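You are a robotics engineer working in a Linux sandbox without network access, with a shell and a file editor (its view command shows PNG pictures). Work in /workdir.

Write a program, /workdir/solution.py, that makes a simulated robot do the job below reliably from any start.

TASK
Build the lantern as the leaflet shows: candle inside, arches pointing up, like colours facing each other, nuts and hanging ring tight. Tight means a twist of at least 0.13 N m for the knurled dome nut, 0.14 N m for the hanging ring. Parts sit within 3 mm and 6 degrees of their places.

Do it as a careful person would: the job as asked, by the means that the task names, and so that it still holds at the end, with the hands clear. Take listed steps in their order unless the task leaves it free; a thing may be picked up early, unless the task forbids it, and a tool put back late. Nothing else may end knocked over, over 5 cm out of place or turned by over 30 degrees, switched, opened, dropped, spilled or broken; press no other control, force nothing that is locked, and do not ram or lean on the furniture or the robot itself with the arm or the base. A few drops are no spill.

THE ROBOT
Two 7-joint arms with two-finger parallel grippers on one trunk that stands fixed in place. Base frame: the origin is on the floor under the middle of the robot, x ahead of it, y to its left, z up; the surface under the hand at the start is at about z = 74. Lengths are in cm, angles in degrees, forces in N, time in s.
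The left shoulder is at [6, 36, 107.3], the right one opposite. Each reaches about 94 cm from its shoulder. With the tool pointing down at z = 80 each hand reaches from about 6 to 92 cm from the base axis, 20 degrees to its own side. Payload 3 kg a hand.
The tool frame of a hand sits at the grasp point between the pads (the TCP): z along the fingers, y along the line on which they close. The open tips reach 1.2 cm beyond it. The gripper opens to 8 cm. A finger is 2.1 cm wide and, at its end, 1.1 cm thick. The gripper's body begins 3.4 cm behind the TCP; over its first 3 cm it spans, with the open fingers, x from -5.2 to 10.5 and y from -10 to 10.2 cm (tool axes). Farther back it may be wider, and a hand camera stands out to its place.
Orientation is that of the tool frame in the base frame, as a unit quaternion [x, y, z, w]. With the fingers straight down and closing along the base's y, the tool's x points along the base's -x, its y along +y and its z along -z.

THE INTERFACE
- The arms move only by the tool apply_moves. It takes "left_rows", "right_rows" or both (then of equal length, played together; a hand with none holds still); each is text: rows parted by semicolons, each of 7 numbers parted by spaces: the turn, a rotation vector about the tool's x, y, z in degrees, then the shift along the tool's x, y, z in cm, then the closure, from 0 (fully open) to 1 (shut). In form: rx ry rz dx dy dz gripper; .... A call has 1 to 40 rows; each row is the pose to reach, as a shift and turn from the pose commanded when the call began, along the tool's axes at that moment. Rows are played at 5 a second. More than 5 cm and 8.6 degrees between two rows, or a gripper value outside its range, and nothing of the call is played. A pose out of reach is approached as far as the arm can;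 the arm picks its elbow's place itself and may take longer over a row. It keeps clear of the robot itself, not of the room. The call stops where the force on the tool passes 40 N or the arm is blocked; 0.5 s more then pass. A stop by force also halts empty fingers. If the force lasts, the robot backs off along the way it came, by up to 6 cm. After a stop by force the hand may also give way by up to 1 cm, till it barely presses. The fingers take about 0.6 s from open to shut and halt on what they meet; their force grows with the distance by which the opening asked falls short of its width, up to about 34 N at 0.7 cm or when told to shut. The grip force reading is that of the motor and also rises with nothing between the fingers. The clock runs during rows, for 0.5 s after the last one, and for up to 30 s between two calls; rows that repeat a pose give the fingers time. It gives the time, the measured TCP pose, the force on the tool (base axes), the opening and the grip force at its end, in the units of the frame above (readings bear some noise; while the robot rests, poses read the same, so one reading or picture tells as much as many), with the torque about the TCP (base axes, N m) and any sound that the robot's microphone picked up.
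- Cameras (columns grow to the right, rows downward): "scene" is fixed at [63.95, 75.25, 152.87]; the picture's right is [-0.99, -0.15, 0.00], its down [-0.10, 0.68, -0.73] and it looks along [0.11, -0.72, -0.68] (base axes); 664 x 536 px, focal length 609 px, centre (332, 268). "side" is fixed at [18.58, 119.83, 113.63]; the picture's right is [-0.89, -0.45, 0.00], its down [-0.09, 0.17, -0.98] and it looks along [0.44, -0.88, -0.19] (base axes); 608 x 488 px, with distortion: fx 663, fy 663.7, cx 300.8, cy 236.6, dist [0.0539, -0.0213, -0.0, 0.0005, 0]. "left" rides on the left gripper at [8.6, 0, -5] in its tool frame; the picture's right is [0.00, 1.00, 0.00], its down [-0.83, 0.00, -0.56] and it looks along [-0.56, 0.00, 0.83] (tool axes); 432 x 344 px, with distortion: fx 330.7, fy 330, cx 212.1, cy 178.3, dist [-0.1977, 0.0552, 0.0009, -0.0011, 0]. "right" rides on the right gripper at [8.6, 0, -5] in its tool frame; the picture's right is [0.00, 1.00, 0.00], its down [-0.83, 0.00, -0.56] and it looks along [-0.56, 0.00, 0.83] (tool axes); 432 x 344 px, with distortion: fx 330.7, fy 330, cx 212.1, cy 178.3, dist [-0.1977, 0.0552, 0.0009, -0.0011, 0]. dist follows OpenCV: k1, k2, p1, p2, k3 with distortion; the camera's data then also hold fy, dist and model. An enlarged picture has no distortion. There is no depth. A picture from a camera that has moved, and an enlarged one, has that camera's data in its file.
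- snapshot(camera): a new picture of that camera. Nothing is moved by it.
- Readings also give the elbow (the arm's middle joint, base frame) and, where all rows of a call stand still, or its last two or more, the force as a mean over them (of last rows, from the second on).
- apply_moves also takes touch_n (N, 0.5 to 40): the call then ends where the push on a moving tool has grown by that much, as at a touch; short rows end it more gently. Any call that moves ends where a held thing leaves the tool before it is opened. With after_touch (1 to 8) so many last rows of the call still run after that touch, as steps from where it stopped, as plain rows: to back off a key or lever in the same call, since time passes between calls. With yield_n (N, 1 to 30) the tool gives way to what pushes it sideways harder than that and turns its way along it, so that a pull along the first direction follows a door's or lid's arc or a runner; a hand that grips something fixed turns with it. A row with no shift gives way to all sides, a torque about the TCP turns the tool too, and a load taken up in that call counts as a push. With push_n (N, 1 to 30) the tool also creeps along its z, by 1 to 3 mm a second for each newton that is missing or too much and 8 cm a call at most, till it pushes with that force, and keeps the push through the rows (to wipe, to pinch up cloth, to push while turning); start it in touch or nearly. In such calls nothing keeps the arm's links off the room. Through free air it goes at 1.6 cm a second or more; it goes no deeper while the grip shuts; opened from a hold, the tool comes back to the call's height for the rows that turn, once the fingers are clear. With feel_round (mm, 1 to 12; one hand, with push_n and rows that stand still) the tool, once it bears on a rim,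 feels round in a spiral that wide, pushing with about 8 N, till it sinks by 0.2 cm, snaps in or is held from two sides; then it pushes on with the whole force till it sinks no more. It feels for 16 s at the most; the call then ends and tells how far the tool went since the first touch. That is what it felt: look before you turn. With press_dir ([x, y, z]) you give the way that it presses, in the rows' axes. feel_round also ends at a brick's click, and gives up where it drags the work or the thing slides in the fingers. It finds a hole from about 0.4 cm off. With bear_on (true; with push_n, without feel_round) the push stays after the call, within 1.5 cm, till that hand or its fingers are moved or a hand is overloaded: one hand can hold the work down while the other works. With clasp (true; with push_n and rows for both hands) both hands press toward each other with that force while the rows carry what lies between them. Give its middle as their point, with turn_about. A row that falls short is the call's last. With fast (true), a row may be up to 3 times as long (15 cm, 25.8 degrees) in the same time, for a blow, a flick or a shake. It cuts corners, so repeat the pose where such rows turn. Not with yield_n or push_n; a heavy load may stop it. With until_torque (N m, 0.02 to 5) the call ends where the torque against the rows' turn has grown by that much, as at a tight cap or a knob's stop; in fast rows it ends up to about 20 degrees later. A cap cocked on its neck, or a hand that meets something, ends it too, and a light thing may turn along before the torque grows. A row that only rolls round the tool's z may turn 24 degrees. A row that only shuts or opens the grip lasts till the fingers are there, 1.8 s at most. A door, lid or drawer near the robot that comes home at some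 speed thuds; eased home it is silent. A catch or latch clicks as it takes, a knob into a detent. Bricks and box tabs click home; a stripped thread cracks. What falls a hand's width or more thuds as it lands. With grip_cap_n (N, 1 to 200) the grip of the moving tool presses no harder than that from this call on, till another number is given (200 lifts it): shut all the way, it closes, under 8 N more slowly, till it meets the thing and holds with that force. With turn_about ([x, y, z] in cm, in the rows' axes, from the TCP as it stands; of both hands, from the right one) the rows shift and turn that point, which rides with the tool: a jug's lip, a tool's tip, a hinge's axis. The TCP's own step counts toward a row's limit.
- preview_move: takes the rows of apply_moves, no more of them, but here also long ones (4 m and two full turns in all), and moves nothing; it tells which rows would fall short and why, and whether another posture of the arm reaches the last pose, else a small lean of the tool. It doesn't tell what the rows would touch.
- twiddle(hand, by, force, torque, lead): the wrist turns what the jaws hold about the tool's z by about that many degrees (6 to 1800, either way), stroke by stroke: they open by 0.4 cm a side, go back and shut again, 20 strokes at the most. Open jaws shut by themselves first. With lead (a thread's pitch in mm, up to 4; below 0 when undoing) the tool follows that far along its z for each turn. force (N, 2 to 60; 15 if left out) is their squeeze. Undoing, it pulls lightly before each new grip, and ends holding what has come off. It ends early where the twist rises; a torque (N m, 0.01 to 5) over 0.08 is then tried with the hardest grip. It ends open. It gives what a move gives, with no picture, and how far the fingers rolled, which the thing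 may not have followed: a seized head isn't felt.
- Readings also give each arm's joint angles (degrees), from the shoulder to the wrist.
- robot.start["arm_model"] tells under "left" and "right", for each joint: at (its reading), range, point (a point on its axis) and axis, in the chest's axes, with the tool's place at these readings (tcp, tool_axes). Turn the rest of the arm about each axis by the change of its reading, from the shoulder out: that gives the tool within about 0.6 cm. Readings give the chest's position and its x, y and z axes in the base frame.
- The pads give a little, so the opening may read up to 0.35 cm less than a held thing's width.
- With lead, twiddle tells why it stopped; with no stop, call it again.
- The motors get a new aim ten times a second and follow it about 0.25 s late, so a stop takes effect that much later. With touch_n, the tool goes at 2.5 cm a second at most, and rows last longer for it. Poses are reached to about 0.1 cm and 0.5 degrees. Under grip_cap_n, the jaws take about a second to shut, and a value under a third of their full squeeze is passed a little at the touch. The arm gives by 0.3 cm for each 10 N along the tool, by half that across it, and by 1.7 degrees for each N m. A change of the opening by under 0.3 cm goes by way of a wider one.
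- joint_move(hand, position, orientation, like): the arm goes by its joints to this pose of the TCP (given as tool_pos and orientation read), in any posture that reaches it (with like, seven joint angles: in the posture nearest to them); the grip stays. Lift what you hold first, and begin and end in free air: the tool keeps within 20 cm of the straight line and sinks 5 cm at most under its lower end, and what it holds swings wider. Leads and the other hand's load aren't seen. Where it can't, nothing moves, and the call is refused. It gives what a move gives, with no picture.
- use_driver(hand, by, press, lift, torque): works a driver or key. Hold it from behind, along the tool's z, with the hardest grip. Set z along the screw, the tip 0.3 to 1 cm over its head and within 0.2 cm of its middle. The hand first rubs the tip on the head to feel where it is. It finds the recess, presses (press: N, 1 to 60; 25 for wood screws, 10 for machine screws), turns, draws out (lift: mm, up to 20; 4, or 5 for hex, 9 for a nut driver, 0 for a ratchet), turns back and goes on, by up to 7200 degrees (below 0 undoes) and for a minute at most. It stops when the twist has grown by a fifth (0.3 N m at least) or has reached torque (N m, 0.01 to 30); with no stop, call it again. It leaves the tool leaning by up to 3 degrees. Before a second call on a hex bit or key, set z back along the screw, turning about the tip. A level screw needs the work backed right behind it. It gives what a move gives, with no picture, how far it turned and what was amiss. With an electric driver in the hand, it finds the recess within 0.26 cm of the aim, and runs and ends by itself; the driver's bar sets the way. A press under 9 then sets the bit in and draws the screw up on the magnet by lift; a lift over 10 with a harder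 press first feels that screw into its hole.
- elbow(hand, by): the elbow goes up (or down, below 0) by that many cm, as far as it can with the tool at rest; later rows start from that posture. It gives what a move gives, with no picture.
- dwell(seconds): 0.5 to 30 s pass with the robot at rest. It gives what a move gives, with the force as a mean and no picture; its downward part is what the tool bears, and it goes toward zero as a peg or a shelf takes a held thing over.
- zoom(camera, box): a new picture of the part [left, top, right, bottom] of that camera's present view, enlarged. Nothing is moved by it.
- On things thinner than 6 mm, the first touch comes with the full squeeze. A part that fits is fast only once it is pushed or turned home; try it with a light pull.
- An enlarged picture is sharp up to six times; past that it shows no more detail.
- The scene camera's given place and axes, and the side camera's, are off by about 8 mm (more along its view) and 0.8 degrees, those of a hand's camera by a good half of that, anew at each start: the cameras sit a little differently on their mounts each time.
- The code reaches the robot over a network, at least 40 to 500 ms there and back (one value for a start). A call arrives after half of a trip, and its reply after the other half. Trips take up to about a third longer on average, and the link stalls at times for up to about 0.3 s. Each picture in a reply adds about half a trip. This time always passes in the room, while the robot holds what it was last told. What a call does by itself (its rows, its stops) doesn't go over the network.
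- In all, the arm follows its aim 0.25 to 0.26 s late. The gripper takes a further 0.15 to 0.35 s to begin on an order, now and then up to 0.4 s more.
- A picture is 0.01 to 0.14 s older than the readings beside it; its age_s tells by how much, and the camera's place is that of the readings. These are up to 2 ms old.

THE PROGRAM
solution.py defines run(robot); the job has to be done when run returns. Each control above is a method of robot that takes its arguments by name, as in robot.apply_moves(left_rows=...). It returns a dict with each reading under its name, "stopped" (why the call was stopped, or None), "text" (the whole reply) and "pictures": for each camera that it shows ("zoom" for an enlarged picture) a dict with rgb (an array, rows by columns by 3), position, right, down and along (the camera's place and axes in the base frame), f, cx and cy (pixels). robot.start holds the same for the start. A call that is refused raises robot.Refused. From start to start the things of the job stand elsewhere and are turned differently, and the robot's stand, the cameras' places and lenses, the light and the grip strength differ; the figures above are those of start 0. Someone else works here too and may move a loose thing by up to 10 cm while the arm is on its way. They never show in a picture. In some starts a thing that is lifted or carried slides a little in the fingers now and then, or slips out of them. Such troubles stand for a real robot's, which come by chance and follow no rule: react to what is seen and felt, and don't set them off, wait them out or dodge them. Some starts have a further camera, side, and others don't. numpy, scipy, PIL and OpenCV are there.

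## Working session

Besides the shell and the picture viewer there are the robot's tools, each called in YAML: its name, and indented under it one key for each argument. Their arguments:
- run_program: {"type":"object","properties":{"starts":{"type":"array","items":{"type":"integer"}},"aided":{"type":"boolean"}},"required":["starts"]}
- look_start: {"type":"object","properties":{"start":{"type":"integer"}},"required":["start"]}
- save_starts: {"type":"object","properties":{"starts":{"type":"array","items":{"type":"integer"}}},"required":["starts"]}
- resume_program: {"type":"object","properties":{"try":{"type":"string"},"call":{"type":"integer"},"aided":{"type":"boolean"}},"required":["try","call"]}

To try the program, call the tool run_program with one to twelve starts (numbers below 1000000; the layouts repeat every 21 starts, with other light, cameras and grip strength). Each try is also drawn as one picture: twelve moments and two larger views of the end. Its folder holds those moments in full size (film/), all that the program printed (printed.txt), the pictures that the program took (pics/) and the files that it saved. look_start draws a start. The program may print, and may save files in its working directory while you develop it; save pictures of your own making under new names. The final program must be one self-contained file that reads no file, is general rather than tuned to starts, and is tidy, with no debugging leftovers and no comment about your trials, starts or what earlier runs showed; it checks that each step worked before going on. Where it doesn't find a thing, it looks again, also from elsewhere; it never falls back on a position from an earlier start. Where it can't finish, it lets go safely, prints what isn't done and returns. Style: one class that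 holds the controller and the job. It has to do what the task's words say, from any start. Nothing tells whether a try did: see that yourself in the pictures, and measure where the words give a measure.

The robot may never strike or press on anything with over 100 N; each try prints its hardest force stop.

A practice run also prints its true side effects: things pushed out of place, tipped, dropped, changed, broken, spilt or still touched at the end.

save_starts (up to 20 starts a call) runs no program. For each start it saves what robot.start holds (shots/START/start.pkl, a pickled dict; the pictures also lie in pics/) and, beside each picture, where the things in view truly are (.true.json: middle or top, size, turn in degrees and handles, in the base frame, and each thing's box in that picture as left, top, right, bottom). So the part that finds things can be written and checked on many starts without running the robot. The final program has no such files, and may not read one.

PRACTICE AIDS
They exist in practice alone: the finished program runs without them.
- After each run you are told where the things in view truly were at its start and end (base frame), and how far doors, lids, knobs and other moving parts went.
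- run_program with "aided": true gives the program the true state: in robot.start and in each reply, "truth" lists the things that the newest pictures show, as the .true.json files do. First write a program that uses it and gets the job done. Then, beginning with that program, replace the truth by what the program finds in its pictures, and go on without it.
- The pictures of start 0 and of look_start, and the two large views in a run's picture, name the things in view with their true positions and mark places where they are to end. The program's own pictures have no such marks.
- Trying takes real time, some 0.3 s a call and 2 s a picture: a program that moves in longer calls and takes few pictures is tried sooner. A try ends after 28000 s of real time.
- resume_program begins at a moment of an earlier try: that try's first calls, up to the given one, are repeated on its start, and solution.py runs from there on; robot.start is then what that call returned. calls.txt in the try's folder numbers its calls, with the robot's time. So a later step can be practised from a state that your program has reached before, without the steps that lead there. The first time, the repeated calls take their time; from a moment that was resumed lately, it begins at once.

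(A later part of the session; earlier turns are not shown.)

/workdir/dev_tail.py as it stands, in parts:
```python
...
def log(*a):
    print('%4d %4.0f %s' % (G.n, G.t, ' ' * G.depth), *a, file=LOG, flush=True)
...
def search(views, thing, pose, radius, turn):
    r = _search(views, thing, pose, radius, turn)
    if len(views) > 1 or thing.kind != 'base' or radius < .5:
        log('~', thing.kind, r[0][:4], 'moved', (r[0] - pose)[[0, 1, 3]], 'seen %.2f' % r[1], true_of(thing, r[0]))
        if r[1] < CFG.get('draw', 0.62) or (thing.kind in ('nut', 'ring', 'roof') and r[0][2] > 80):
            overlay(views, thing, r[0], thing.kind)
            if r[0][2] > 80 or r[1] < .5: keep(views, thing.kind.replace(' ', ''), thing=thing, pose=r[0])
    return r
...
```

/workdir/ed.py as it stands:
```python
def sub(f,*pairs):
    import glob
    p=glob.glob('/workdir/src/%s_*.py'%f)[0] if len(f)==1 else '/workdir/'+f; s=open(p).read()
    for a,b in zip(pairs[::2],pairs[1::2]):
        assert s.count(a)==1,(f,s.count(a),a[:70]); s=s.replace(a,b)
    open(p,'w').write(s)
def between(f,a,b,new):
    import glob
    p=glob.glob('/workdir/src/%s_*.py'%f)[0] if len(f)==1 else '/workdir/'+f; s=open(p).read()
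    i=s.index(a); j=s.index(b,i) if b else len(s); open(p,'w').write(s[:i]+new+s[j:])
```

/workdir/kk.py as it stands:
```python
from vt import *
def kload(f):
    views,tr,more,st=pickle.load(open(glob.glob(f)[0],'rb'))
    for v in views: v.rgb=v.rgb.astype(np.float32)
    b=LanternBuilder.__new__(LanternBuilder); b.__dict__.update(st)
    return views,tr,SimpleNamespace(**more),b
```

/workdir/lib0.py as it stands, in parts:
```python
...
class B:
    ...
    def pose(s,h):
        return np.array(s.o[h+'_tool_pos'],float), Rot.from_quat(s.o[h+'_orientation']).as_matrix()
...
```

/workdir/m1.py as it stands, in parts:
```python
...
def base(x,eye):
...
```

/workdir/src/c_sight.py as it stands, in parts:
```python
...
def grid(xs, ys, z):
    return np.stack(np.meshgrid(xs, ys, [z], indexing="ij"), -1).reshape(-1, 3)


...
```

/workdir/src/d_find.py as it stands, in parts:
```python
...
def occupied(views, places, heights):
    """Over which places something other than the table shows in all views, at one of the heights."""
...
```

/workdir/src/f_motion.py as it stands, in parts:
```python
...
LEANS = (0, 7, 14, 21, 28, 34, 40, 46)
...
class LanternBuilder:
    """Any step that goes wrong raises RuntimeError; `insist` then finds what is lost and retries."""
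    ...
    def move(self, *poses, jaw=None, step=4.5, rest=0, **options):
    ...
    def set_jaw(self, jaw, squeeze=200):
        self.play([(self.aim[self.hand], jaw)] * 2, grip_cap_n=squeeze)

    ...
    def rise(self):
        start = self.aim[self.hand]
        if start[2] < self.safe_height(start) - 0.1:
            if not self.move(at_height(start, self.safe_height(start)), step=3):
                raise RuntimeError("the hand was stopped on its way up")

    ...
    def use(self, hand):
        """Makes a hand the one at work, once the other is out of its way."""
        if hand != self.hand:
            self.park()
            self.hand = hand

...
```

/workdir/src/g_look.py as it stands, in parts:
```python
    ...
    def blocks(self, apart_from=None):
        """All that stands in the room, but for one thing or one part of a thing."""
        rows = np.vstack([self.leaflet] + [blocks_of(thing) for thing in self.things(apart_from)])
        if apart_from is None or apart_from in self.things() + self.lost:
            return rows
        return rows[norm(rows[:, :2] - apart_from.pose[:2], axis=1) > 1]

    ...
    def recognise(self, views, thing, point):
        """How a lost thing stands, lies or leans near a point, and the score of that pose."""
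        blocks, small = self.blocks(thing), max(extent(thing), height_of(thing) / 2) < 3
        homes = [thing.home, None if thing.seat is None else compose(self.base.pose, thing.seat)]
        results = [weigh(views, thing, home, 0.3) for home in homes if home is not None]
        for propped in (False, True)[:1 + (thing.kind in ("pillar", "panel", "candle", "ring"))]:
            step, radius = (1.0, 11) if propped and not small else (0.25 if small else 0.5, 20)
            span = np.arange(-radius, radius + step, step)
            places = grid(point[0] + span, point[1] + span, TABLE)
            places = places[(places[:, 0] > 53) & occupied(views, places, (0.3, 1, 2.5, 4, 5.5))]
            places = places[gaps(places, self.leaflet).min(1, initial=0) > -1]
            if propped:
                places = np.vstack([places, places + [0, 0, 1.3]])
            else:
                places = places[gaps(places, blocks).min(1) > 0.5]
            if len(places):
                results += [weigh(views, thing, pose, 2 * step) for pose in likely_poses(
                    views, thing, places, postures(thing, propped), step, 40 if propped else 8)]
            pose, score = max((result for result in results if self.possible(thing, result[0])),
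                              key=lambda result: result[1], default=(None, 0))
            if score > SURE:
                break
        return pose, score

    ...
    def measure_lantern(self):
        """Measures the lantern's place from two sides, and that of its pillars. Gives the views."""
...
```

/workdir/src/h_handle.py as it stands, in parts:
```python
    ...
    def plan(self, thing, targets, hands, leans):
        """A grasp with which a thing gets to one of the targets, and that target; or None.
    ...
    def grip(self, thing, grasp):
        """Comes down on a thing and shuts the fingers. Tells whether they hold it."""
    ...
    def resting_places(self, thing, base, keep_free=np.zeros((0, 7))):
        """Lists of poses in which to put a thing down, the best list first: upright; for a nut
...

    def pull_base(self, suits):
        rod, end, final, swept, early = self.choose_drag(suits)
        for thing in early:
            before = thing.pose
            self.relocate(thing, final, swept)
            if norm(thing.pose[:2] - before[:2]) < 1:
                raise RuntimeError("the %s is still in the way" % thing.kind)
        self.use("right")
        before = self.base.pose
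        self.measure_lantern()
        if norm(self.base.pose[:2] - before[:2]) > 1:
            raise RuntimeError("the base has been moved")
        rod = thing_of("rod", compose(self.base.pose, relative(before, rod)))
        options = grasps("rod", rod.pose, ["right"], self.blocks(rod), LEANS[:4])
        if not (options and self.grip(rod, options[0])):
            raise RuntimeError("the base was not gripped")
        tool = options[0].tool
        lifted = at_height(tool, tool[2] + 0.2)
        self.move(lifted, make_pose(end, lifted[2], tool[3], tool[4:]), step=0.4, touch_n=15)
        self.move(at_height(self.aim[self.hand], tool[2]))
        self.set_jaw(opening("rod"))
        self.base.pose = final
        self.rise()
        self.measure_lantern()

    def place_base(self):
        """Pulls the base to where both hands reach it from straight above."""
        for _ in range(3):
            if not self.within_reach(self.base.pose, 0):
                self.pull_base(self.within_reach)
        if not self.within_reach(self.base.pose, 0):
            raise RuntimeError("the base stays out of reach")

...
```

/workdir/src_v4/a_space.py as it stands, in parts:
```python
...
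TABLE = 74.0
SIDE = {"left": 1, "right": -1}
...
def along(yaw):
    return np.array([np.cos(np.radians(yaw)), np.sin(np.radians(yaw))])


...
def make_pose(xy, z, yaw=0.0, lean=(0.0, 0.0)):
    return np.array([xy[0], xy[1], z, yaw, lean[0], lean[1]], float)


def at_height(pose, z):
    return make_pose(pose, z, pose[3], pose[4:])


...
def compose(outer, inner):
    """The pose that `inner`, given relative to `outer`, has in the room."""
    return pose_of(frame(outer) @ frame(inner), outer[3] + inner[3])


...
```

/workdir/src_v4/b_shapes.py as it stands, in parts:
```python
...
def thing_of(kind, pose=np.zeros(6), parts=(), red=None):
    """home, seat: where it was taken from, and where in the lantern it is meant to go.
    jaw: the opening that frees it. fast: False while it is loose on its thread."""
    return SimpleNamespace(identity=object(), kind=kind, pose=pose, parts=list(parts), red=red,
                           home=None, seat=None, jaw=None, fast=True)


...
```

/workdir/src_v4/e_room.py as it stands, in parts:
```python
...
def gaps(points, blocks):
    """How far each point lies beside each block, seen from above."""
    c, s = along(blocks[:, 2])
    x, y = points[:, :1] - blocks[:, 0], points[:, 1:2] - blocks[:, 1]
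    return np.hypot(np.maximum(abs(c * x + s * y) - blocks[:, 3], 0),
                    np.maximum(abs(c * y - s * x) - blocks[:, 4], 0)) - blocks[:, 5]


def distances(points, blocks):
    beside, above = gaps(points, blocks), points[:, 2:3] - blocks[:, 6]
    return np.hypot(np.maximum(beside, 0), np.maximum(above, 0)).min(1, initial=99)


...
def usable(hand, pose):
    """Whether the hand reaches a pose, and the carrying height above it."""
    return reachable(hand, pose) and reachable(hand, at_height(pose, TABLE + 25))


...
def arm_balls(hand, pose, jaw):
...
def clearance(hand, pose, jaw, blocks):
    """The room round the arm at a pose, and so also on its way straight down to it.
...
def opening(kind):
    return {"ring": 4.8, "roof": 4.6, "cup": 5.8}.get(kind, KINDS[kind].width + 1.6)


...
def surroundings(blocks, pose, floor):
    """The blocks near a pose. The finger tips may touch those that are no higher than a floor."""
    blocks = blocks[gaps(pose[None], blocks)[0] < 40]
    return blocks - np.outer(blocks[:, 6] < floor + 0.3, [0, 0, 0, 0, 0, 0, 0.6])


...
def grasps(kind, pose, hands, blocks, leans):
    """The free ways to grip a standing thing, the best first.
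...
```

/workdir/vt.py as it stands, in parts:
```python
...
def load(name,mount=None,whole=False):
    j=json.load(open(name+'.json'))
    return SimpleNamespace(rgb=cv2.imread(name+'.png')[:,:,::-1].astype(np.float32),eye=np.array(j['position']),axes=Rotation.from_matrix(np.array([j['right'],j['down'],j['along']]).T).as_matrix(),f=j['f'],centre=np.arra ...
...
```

```bash
cd /workdir; sed -n '366,378p;426,450p;495,520p' runs/029_start16/log.txt | grep -v joints | sed 's/  */ /g' | cut -c1-200
```

```text
 731 1674 == step 14 done True cpu 5
 731 1674 fit_nut r
 735 1684 ~ nut [ 64.96 -17.93 74.06 -10.32] moved [0.03 0.05 0. ] seen 0.73 true d=[-0.06 0.03] z=74.0 dyaw=-130 tilt=0
 735 1684 located nut [ 64.96 -17.93 74. -10.32 0. 0. ] true d=[-0.06 0.03] z=74.0 dyaw=-130 tilt=0
 735 1684 grip r nut view
 747 1710 gripped True [ 65.02 -17.99 75.53 64.27 -0.13 -0.22] w 1.66 35.1 offset [ 0. 0. -1.45 -75. -0. -0. ]
 748 1712 . r [ 64.96 -17.93 91.84] F [0.0, -0.9, 0.9] T 0.01 w 0.02 {} stopped in row 7 (right hand): the held thing left the tool; the commanded pose is now the measured one
 748 1712 !! rise the nut slipped out of the fingers
 750 1715 hunt r nut
 756 1729 ~ recognised nut [ 60.43 -15.26 73.99 90. 0. 0. ] seen 0.76 true d=[-0.13 -0.04] z=74.0 dyaw=128 tilt=0 {'name': 'knurled dome nut', 'centre': [60.3, -15.3, 75.0], 'size': [1.8, 1.8, 2.0], '
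 756 1729 fit_nut r
 760 1742 ~ base [67.71 -0.57 74.12 58. ] moved [ 0.01 0.06 -0.09] seen 0.81 true d=[-0.01 -0.03] z=74.0 dyaw=-0 tilt=0
 764 1751 ~ nut [ 73.08 -29.96 74.06 -50.25] moved [-0.05 -0.01 0. ] seen 0.86 true d=[ 0.02 -0.04] z=74.0 dyaw=-85 tilt=0
 833 1954 == step 15 done True cpu 15
 833 1954 fit_nut r
 837 1963 ~ nut [ 60.76 16.04 74.07 -96.02] moved [-0.06 0.07 0. ] seen 0.78 true d=[-0.06 -0.04] z=74.0 dyaw=-79 tilt=0
 837 1963 located nut [ 60.76 16.04 74. -96.02 0. 0. ] true d=[-0.06 -0.04] z=74.0 dyaw=-79 tilt=0
 837 1963 grip r nut view
 851 1992 gripped True [ 60.86 16. 75.48 -21.09 0.25 0.07] w 1.63 35.1 offset [ 0. 0. -1.45 -75. -0. -0. ]
 852 1994 . r [60.49 16.22 94.43] F [-0.4, 0.4, 0.2] T -0.02 w 0.01 {} heard: thud
 852 1994 !! rise the nut slipped out of the fingers
 853 1996 hunt r nut
 860 2013 ~ recognised nut [64.97 26.76 73.98 90. 0. 0. ] seen 0.55 true d=[-0.27 0.04] z=73.6 dyaw=66 tilt=88 {'name': 'knurled dome nut', 'centre': [64.7, 26.8, 74.9], 'size': [1.8, 1.8, 2.0], 'yaw'
 860 2013 fit_nut l
 867 2036 ~ base [67.38 -0.55 74.12 56.26] moved [-0. -0.01 0.04] seen 0.80 true d=[ 0.02 -0.05] z=74.0 dyaw=-0 tilt=0
 871 2044 ~ nut [ 60.36 -15.25 74.02 90. ] moved [-0.07 0.01 0. ] seen 0.88 true d=[-0.06 -0.05] z=74.0 dyaw=128 tilt=0
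 871 2044 located nut [ 60.36 -15.25 74. 90. 0. 0. ] true d=[-0.06 -0.05] z=74.0 dyaw=128 tilt=0
 871 2044 grip r nut view
 885 2070 gripped True [ 60.32 -15.32 75.35 59.84 -0.02 0.26] w 1.64 34.6 offset [ 0. 0. -1.45 30. -0. -0. ]
 888 2075 ~ held nut [ 0.08 0. -1.42 30.16 -0.21 -0. ] moved [ 0.01 0. -0.07 0. 0. ] seen 0.91 true d=[-0. -0.07] z=92.7 dyaw=128 tilt=0
 895 2086 hover tool [ 68.55 -6.46 88.72 101.26 -0.04 0.21] foot miss [ 0.02 -0.03 0.52] [ 0.04 -0.21]
 896 2090 . r [68.53 -6.44 88.32] F [-0.9, -2.2, -0.5] T 0.0 w 1.64 {'touch_n': 2.5} stopped in row 19 (right hand): the force on the tool changed by as much as was asked; the commanded pose now lies 
 898 2094 . r [68.41 -6.44 88.3 ] F [-0.1, -3.3, 0.1] T -0.01 w 1.64 {'touch_n': 2.5} stopped in row 3 (right hand): the force on the tool changed by as much as was asked; the commanded pose now lies 
 899 2095 PULL nut True
 952 2264 relocate l nut [67.5 -0.59 74. 55.35 0. 0. ]
 956 2276 ~ nut [ 64.79 26.74 73.98 151.28] moved [ 0.01 -0.02 0. ] seen 0.65 true d=[-0.09 0.06] z=73.6 dyaw=5 tilt=88
 956 2276 located nut [ 65.23 27.61 74.96 151.28 42.03 76.58] true d=[-0.05 0.06] z=73.6 dyaw=5 tilt=88
 956 2276 grip l nut view
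 966 2302 . l [64.85 26.85 75.3 ] F [0.2, 0.4, -0.2] T -0.03 w 3.54 {'touch_n': 2} stopped in row 11 (left hand): the force on the tool changed by as much as was asked; the commanded pose now lies on 
 968 2304 gripped True [ 64.8 26.76 75.45 -28.6 -1.46 -2.47] w 1.89 34.7 offset [ -0.03 0.99 -0.4 179.94 0.25 90.33]
 969 2307 . l [65.03 26.7 91.52] F [0.3, 0.7, 0.9] T 0.0 w 0.0 {} stopped in row 7 (left hand): the held thing left the tool; the commanded pose is now the measured one
 969 2307 !! rise the nut slipped out of the fingers
 971 2309 hunt l nut
 977 2322 ~ recognised nut [ 65.39 27.79 74.9 151.28 42.2 78.17] seen 0.62 true d=[-0.01 -0.01] z=73.6 dyaw=-0 tilt=88 {'name': 'knurled dome nut', 'centre': [64.9, 26.9, 74.9], 'size': [1.8, 1.8, 2.0
 977 2322 fit_nut l
 977 2322 relocate l nut [67.5 -0.59 74. 55.35 0. 0. ]
 981 2339 ~ nut [ 64.93 26.92 74.01 151.28] moved [0.01 0.01 0. ] seen 0.62 true d=[-0.03 -0.02] z=73.6 dyaw=-0 tilt=88
 981 2339 located nut [ 65.45 27.72 74.93 143.62 48.54 70.34] true d=[0.02 0. ] z=73.6 dyaw=7 tilt=88
 981 2339 grip l nut view
 996 2372 . l [64.73 26.76 75.29] F [-0.3, 0.5, -0.1] T 0.01 w 3.41 {'touch_n': 2} stopped in row 9 (left hand): the force on the tool changed by as much as was asked; the commanded pose now lies on t
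 998 2375 gripped True [64.73 26.67 75.39 55.34 -2.75 -3.64] w 1.66 35.5 offset [ 1.31 0.02 -0.26 88.47 90.03 0.07]
 999 2377 set_aside l [[61. 28. 74.87 89.64 88.83 -0. ] [61. 28. 74.87 89.64 88.83 -0. ] [ 59.5 28.87 74.87 209.64 -44.42 76.93] [ 60.64 26.77 74.87 139.64 57.1 68.05]]
1001 2388 hover tool [59.7 27.98 75.15 -0.04 -1.19 -1.21] foot miss [-0.04 -0.08 1.33] [88.88 0.41]
1002 2391 . l [59.64 27.96 75.39] F [-0.2, 0.8, 0.3] T 0.05 w 1.66 {'touch_n': 2.5} stopped in row 13 (left hand): the force on the tool changed by as much as was asked; the commanded pose now lies on
1004 2395 let go nut [60.94 27.98 75.1 90.05 88.76 0.41]
1004 2395 relocate l nut [67.5 -0.59 74. 55.35 0. 0. ]
1008 2407 ~ nut [60.37 27.92 74.24 90.05] moved [ 0.43 -0.06 0. ] seen 0.64 true d=[-0.37 -0.02] z=73.6 dyaw=4 tilt=86
1008 2407 located nut [61.09 27.9 74.84 90.05 82.11 -0.03] true d=[-0.1 -0. ] z=73.6 dyaw=4 tilt=86
1008 2407 grip l nut view
1022 2437 . l [59.85 27.76 75.52] F [-0.3, 0.5, 1.4] T -0.01 w 3.41 {'touch_n': 2} stopped in row 12 (left hand): the force on the tool changed by as much as was asked; the commanded pose now lies on 
```

```bash
cd /workdir; python3 - <<'EOF'
import re,glob,collections
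C=collections.Counter()
for f in sorted(glob.glob('runs/02[2-9]*/log.txt')):
    g=None
    for l in open(f):
        m=re.search(r'grip [lr] (\w+)',l)
        if m: kind=m[1]
        if 'gripped' in l and 'False' not in l and '!!' not in l: g=l; C[kind]+=1; t0=int(l.split()[1])
        m=re.search(r'~ held (\w+) \[(.*?)\] moved \[(.*?)\] seen (\S+)',l)
        if m:
            v=[float(x) for x in m[3].split()]
            if abs(v[2])>.27 or abs(v[0])>.2: print(f[5:17],'slide',m[1],v,m[4],'dt',int(l.split()[1])-t0)
        if 'slipped out' in l and '!!' in l:
            print(f[5:17],'OUT  ',' '.join(l.split()[3:6]),'dt',int(l.split()[1])-t0,re.sub(r'\s+',' ',g[g.index(' w '):]))
print(C)
EOF
```

```text
022_start10/ slide cup [0.27, -0.01, -0.23, 0.0, 1.86, 0.03] 0.81 dt 0
022_start10/ slide nut [0.28, 0.04, 0.0, 0.0, 8.38, -0.16] 0.90 dt 0
022_start10/ slide nut [-0.23, 0.02, 0.27, 0.0, 4.4, -0.63] 0.66 dt 4
022_start10/ slide nut [0.26, 0.06, 0.1, 0.0, 11.29, -0.47] 0.82 dt 0
022_start10/ slide nut [-0.29, -0.01, 0.18, 0.0, -0.91, -0.31] 0.68 dt 4
022_start10/ slide pillar [0.34, 0.04, -0.16, 0.0, 0.25, -0.04] 0.55 dt 0
022_start10/ slide pillar [-0.25, 0.05, 0.11, 0.0, -0.33, 0.33] 0.84 dt 13
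022_start10/ slide pillar [0.33, 0.1, -0.18, 0.0, 0.48, 0.28] 0.52 dt 0
022_start10/ slide pillar [-0.33, -0.09, 0.12, 0.0, -0.66, -0.53] 0.85 dt 12
022_start10/ slide pillar [0.35, -0.03, -0.16, 0.0, 0.36, -0.47] 0.51 dt 0
022_start10/ slide pillar [-0.38, 0.04, 0.1, 0.0, -0.52, 0.06] 0.83 dt 13
022_start10/ OUT   travel the panel dt 5  w 0.21 30.2 
022_start13/ slide candle [0.07, -0.01, -0.34, 0.0, 0.18, -0.21] 0.96 dt 6
022_start13/ OUT   hover the ring dt 6  w 0.52 25.7 
022_start13/ slide nut [0.22, 0.0, 0.1, 0.0, 8.74, 0.12] 0.94 dt 0
022_start13/ slide pillar [0.24, 0.19, 0.0, 0.0, 0.76, 1.22] 0.45 dt 0
022_start13/ slide pillar [-0.22, -0.21, -0.0, 0.0, -0.89, -1.17] 0.79 dt 12
022_start13/ slide pillar [0.28, 0.04, -0.08, 0.0, 0.51, 0.48] 0.51 dt 0
022_start13/ slide pillar [-0.23, -0.07, -0.01, 0.0, -1.31, -0.81] 0.84 dt 12
022_start13/ slide panel [-0.25, 0.04, 0.06, 0.0, -2.12, 0.33] 0.86 dt 0
022_start13/ slide panel [-0.22, -0.06, -0.16, 0.0, -1.65, 0.02] 0.80 dt 12
022_start13/ slide panel [0.21, 0.0, -0.61, 0.0, -0.43, -0.03] 0.83 dt 79
022_start13/ slide panel [0.12, 0.0, -0.68, 0.0, 0.62, 0.0] 0.74 dt 98
022_start3/l slide cup [0.22, 0.04, -0.08, 0.0, 1.63, 0.33] 0.83 dt 0
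022_start3/l slide candle [-0.21, 0.03, -0.1, 0.0, -1.31, -0.0] 0.68 dt 11
022_start3/l slide nut [0.1, 0.09, 0.29, 0.0, 14.34, -0.08] 0.86 dt 0
022_start3/l OUT   rise the nut dt 2  w 1.72 22.6 
022_start3/l slide nut [1.58, -0.13, -1.02, 0.0, -5.9, -4.07] 0.50 dt 0
022_start3/l OUT   travel the nut dt 26  w 1.95 21.9 
022_start3/l slide nut [-0.04, -0.04, 0.33, 0.0, 2.48, 0.14] 0.63 dt 0
022_start3/l slide nut [-0.46, 0.03, 0.23, 0.0, -9.66, 2.68] 0.57 dt 4
022_start3/l slide pillar [0.35, 0.11, -0.01, 0.0, 0.91, 0.11] 0.66 dt 0
022_start3/l slide pillar [-0.48, -0.02, -0.32, 0.0, -3.24, -0.12] 0.96 dt 13
022_start3/l OUT   rise the panel dt 2  w 0.26 21.7 
022_start3/l slide panel [-0.32, -0.09, 0.05, 0.0, 0.08, -0.64] 0.88 dt 0
022_start3/l slide panel [0.12, 0.03, -0.68, 0.0, 0.09, 0.06] 0.72 dt 33
022_start8/l slide nut [0.25, 0.05, 0.19, 0.0, 11.78, 0.05] 0.78 dt 0
022_start8/l slide nut [-0.27, 0.02, 0.18, 0.0, -0.01, -0.09] 0.72 dt 4
022_start8/l slide nut [0.46, 0.1, -0.12, 0.0, 8.05, 0.9] 0.84 dt 0
022_start8/l slide nut [-0.4, -0.05, 0.4, 0.0, 2.41, 0.11] 0.70 dt 4
024_start10/ slide panel [0.02, 0.0, -0.51, -0.04, -0.01] 0.88 dt 5
024_start20/ OUT   travel the panel dt 5  w 0.23 27.8 offset [ 0. 0. -9.7 -0. -0. -0. ] 
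024_start3/l OUT   travel the panel dt 5  w 0.25 22.0 offset [-0. 0. -9.7 -0. -0. -0. ] 
026_start14/ OUT   rise the nut dt 2  w 1.67 37.7 offset [ 0. 0. -1.45 -360. -0. -0. ] 
026_start14/ OUT   rise the nut dt 2  w 1.69 38.3 offset [ 0. 0. -1.45 -360. -0. -0. ] 
026_start14/ OUT   hover the nut dt 9  w 1.64 37.9 offset [ 0. 0. -1.45 -360. -0. -0. ] 
026_start14/ slide panel [0.02, -0.0, -0.77, -0.02, 0.03] 0.82 dt 4
026_start5/l slide panel [-0.02, -0.0, -0.54, 0.11, 0.01] 0.96 dt 12
026_start5/l OUT   rise the panel dt 3  w 0.26 27.8 offset [ 0. 0. -9. -0. -0. -0.] 
026_start9/l slide candle [0.0, 0.01, -0.32, 0.06, -0.0] 0.66 dt 5
026_start9/l OUT   rise the panel dt 2  w 0.28 26.2 offset [ 0. 0. -9. -0. -0. -0.] 
028_start16/ OUT   rise the ring dt 2  w 0.53 35.2 offset [ -0. 0. -3.5 360. -0. -0. ] 
028_start19/ slide panel [0.21, -0.01, 0.04, -0.11, 0.18] 0.77 dt 6
028_start19/ slide panel [0.21, 0.0, 0.07, -0.21, 0.0] 0.89 dt 8
028_start19/ slide panel [-0.1, -0.0, -0.49, 1.17, -0.01] 0.84 dt 31
029_start16/ slide panel [-0.02, 0.0, -0.48, 0.02, -0.0] 0.69 dt 6
029_start16/ slide panel [0.19, -0.0, -0.45, 0.9, -0.01] 0.90 dt 27
029_start16/ OUT   rise the nut dt 2  w 1.66 35.1 offset [ 0. 0. -1.45 -75. -0. -0. ] 
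029_start16/ OUT   rise the nut dt 2  w 1.63 35.1 offset [ 0. 0. -1.45 -75. -0. -0. ] 
029_start16/ OUT   rise the nut dt 3  w 1.89 34.7 offset [ -0.03 0.99 -0.4 179.94 0.25 90.33] 
Counter({'nut': 146, 'pillar': 69, 'panel': 65, 'ring': 35, 'candle': 33, 'cup': 29, 'rod': 22, 'roof': 12})
```

```bash
cd /workdir; cat >> kk.py <<'EOF'
def sload(f):
    b=LanternBuilder.__new__(LanternBuilder); b.__dict__.update(pickle.load(open(f,'rb'))[1]); return b
EOF
cat > t8.py <<'EOF'
from kk import *
b=sload('runs/029_start18/state17.pkl')
print(b.base.pose,[(t.kind,t.pose) for t in b.loose])
t=[x for x in b.loose if x.kind=='nut'][0]
B=b.blocks(t)
for lean in (21,34,46,55,64):
    g=grasps('nut',t.pose,SIDE,B,[lean]); print(lean,[(x.hand,x.tool) for x in g[:2]])
    for yaw in (-90,90):
      for sg in (1,-1):
        tool=make_pose(t.pose,75.8,yaw,sg*lean*along(yaw)); balls=arm_balls('right',tool,3.4); room=distances(balls,surroundings(B,t.pose,74))-balls[:,3]
        if tool[5]>0: print('  ',tool,usable('right',tool),room.argmin(),room.min(),clearance('right',tool,3.4,B))
for L in b.resting_places(t,b.base.pose): print(len(L),b.plan(t,L,SIDE,LEANS) if L else None)
EOF
python3 t8.py
```

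```text
[68.28 -0.95 74.    2.68  0.    0.  ] [('ring', array([75.06, 33.95, 74.  , 19.72,  0.  ,  0.  ])), ('nut', array([63.4 , -9.29, 74.02, 90.  ,  0.  ,  0.  ]))]
21 []
   [ 63.4   -9.29  75.8  -90.    -0.    21.  ] False 19 -2.7 -2.7
   [63.4  -9.29 75.8  90.    0.   21.  ] True 17 -0.9273032876463634 -0.9273032876463634
34 []
   [ 63.4   -9.29  75.8  -90.    -0.    34.  ] False 19 -2.6699599333667194 -2.6699599333667194
   [63.4  -9.29 75.8  90.    0.   34.  ] True 17 0.6940465650420955 -0.12947312335143124
46 []
   [ 63.4   -9.29  75.8  -90.    -0.    46.  ] False 19 -1.1709772806817231 -1.1709772806817231
   [63.4  -9.29 75.8  90.    0.   46.  ] True 5 1.087661934305868 -2.5114496098348837
55 []
   [ 63.4   -9.29  75.8  -90.    -0.    55.  ] False 19 0.5239681120170041 0.0648504409502948
   [63.4  -9.29 75.8  90.    0.   55.  ] True 5 1.0968616557580786 -4.257333344143603
64 []
   [ 63.4   -9.29  75.8  -90.    -0.    64.  ] False 0 1.1354493414397557 -1.0649493044622176
   [63.4  -9.29 75.8  90.    0.   64.  ] True 5 1.1354493414397557 -5.920548389168971
60 None
240 None
```

```bash
cd /workdir; python3 - <<'EOF'
from ed import *
sub('g','''            places = grid(point[0] + span, point[1] + span, TABLE)
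            places = places[(places[:, 0] > 53) & occupied(views, places, (0.3, 1, 2.5, 4, 5.5))]
            places = places[gaps(places, self.leaflet).min(1, initial=0) > -1]
            if propped:
                places = np.vstack([places, places + [0, 0, 1.3]])
            else:
                places = places[gaps(places, blocks).min(1) > 0.5]
''','''            places = grid(point[0] + span, point[1] + span, TABLE)
            places = places[(places[:, 0] > 53) & occupied(views, places, (0.3, 1, 2.5, 4, 5.5))]
            places = places[gaps(places, self.leaflet).min(1, initial=0) > -1]
            if propped:
                places = np.vstack([places, places + [0, 0, 1.3]])
            else:
                places[:, 2] = np.where(gaps(places, plates) > 0, TABLE, plates[:, 6]).max(1)
                places = places[distances(places + [0, 0, 0.6], blocks) > 0.5]
''','''        homes = [thing.home, None if''','''        plates = blocks[blocks[:, 3:5].min(1) > 3]
        homes = [thing.home, None if''')
between('h','    def pull_base(','    def place_base(','''    def haul(self, handle, hands, way, lift):
        """Moves the lantern a way across the table by a rod or its roof, barely lifted."""
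        self.use(hands[0])
        before = self.base.pose
        self.measure_lantern()
        if norm(self.base.pose[:2] - before[:2]) > 1:
            raise RuntimeError("the base has been moved")
        handle = thing_of(handle.kind, compose(self.base.pose, handle.pose))
        options = grasps(handle.kind, handle.pose, hands, self.blocks(handle), LEANS[:4])
        if not (options and self.grip(handle, options[0])):
            raise RuntimeError("the base was not gripped")
        lifted = options[0].tool + [0, 0, lift, 0, 0, 0]
        self.move(lifted, step=0.2)
        self.move(lifted + np.r_[way, 0, 0, 0, 0], step=0.4, touch_n=15)
        self.move(at_height(self.aim[self.hand], lifted[2] - lift), step=0.2)
        self.set_jaw(opening(handle.kind))
        self.rise()

''')
EOF
sed -n '/def choose_drag/,/def place_base/p' src_v4/h_handle.py | tail -32
```

```text
            if not stuck:
                break
        if best is None:
            raise RuntimeError("there is no room to move the base")
        return best[1:]

    def pull_base(self, suits):
        rod, end, final, swept, early = self.choose_drag(suits)
        for thing in early:
            before = thing.pose
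            self.relocate(thing, final, swept)
            if norm(thing.pose[:2] - before[:2]) < 1:
                raise RuntimeError("the %s is still in the way" % thing.kind)
        self.use("right")
        before = self.base.pose
        self.measure_lantern()
        if norm(self.base.pose[:2] - before[:2]) > 1:
            raise RuntimeError("the base has been moved")
        rod = thing_of("rod", compose(self.base.pose, relative(before, rod)))
        options = grasps("rod", rod.pose, ["right"], self.blocks(rod), LEANS[:4])
        if not (options and self.grip(rod, options[0])):
            raise RuntimeError("the base was not gripped")
        tool = options[0].tool
        lifted = at_height(tool, tool[2] + 0.2)
        self.move(lifted, make_pose(end, lifted[2], tool[3], tool[4:]), step=0.4, touch_n=15)
        self.move(at_height(self.aim[self.hand], tool[2]))
        self.set_jaw(opening("rod"))
        self.base.pose = final
        self.rise()
        self.measure_lantern()

    def place_base(self):
```

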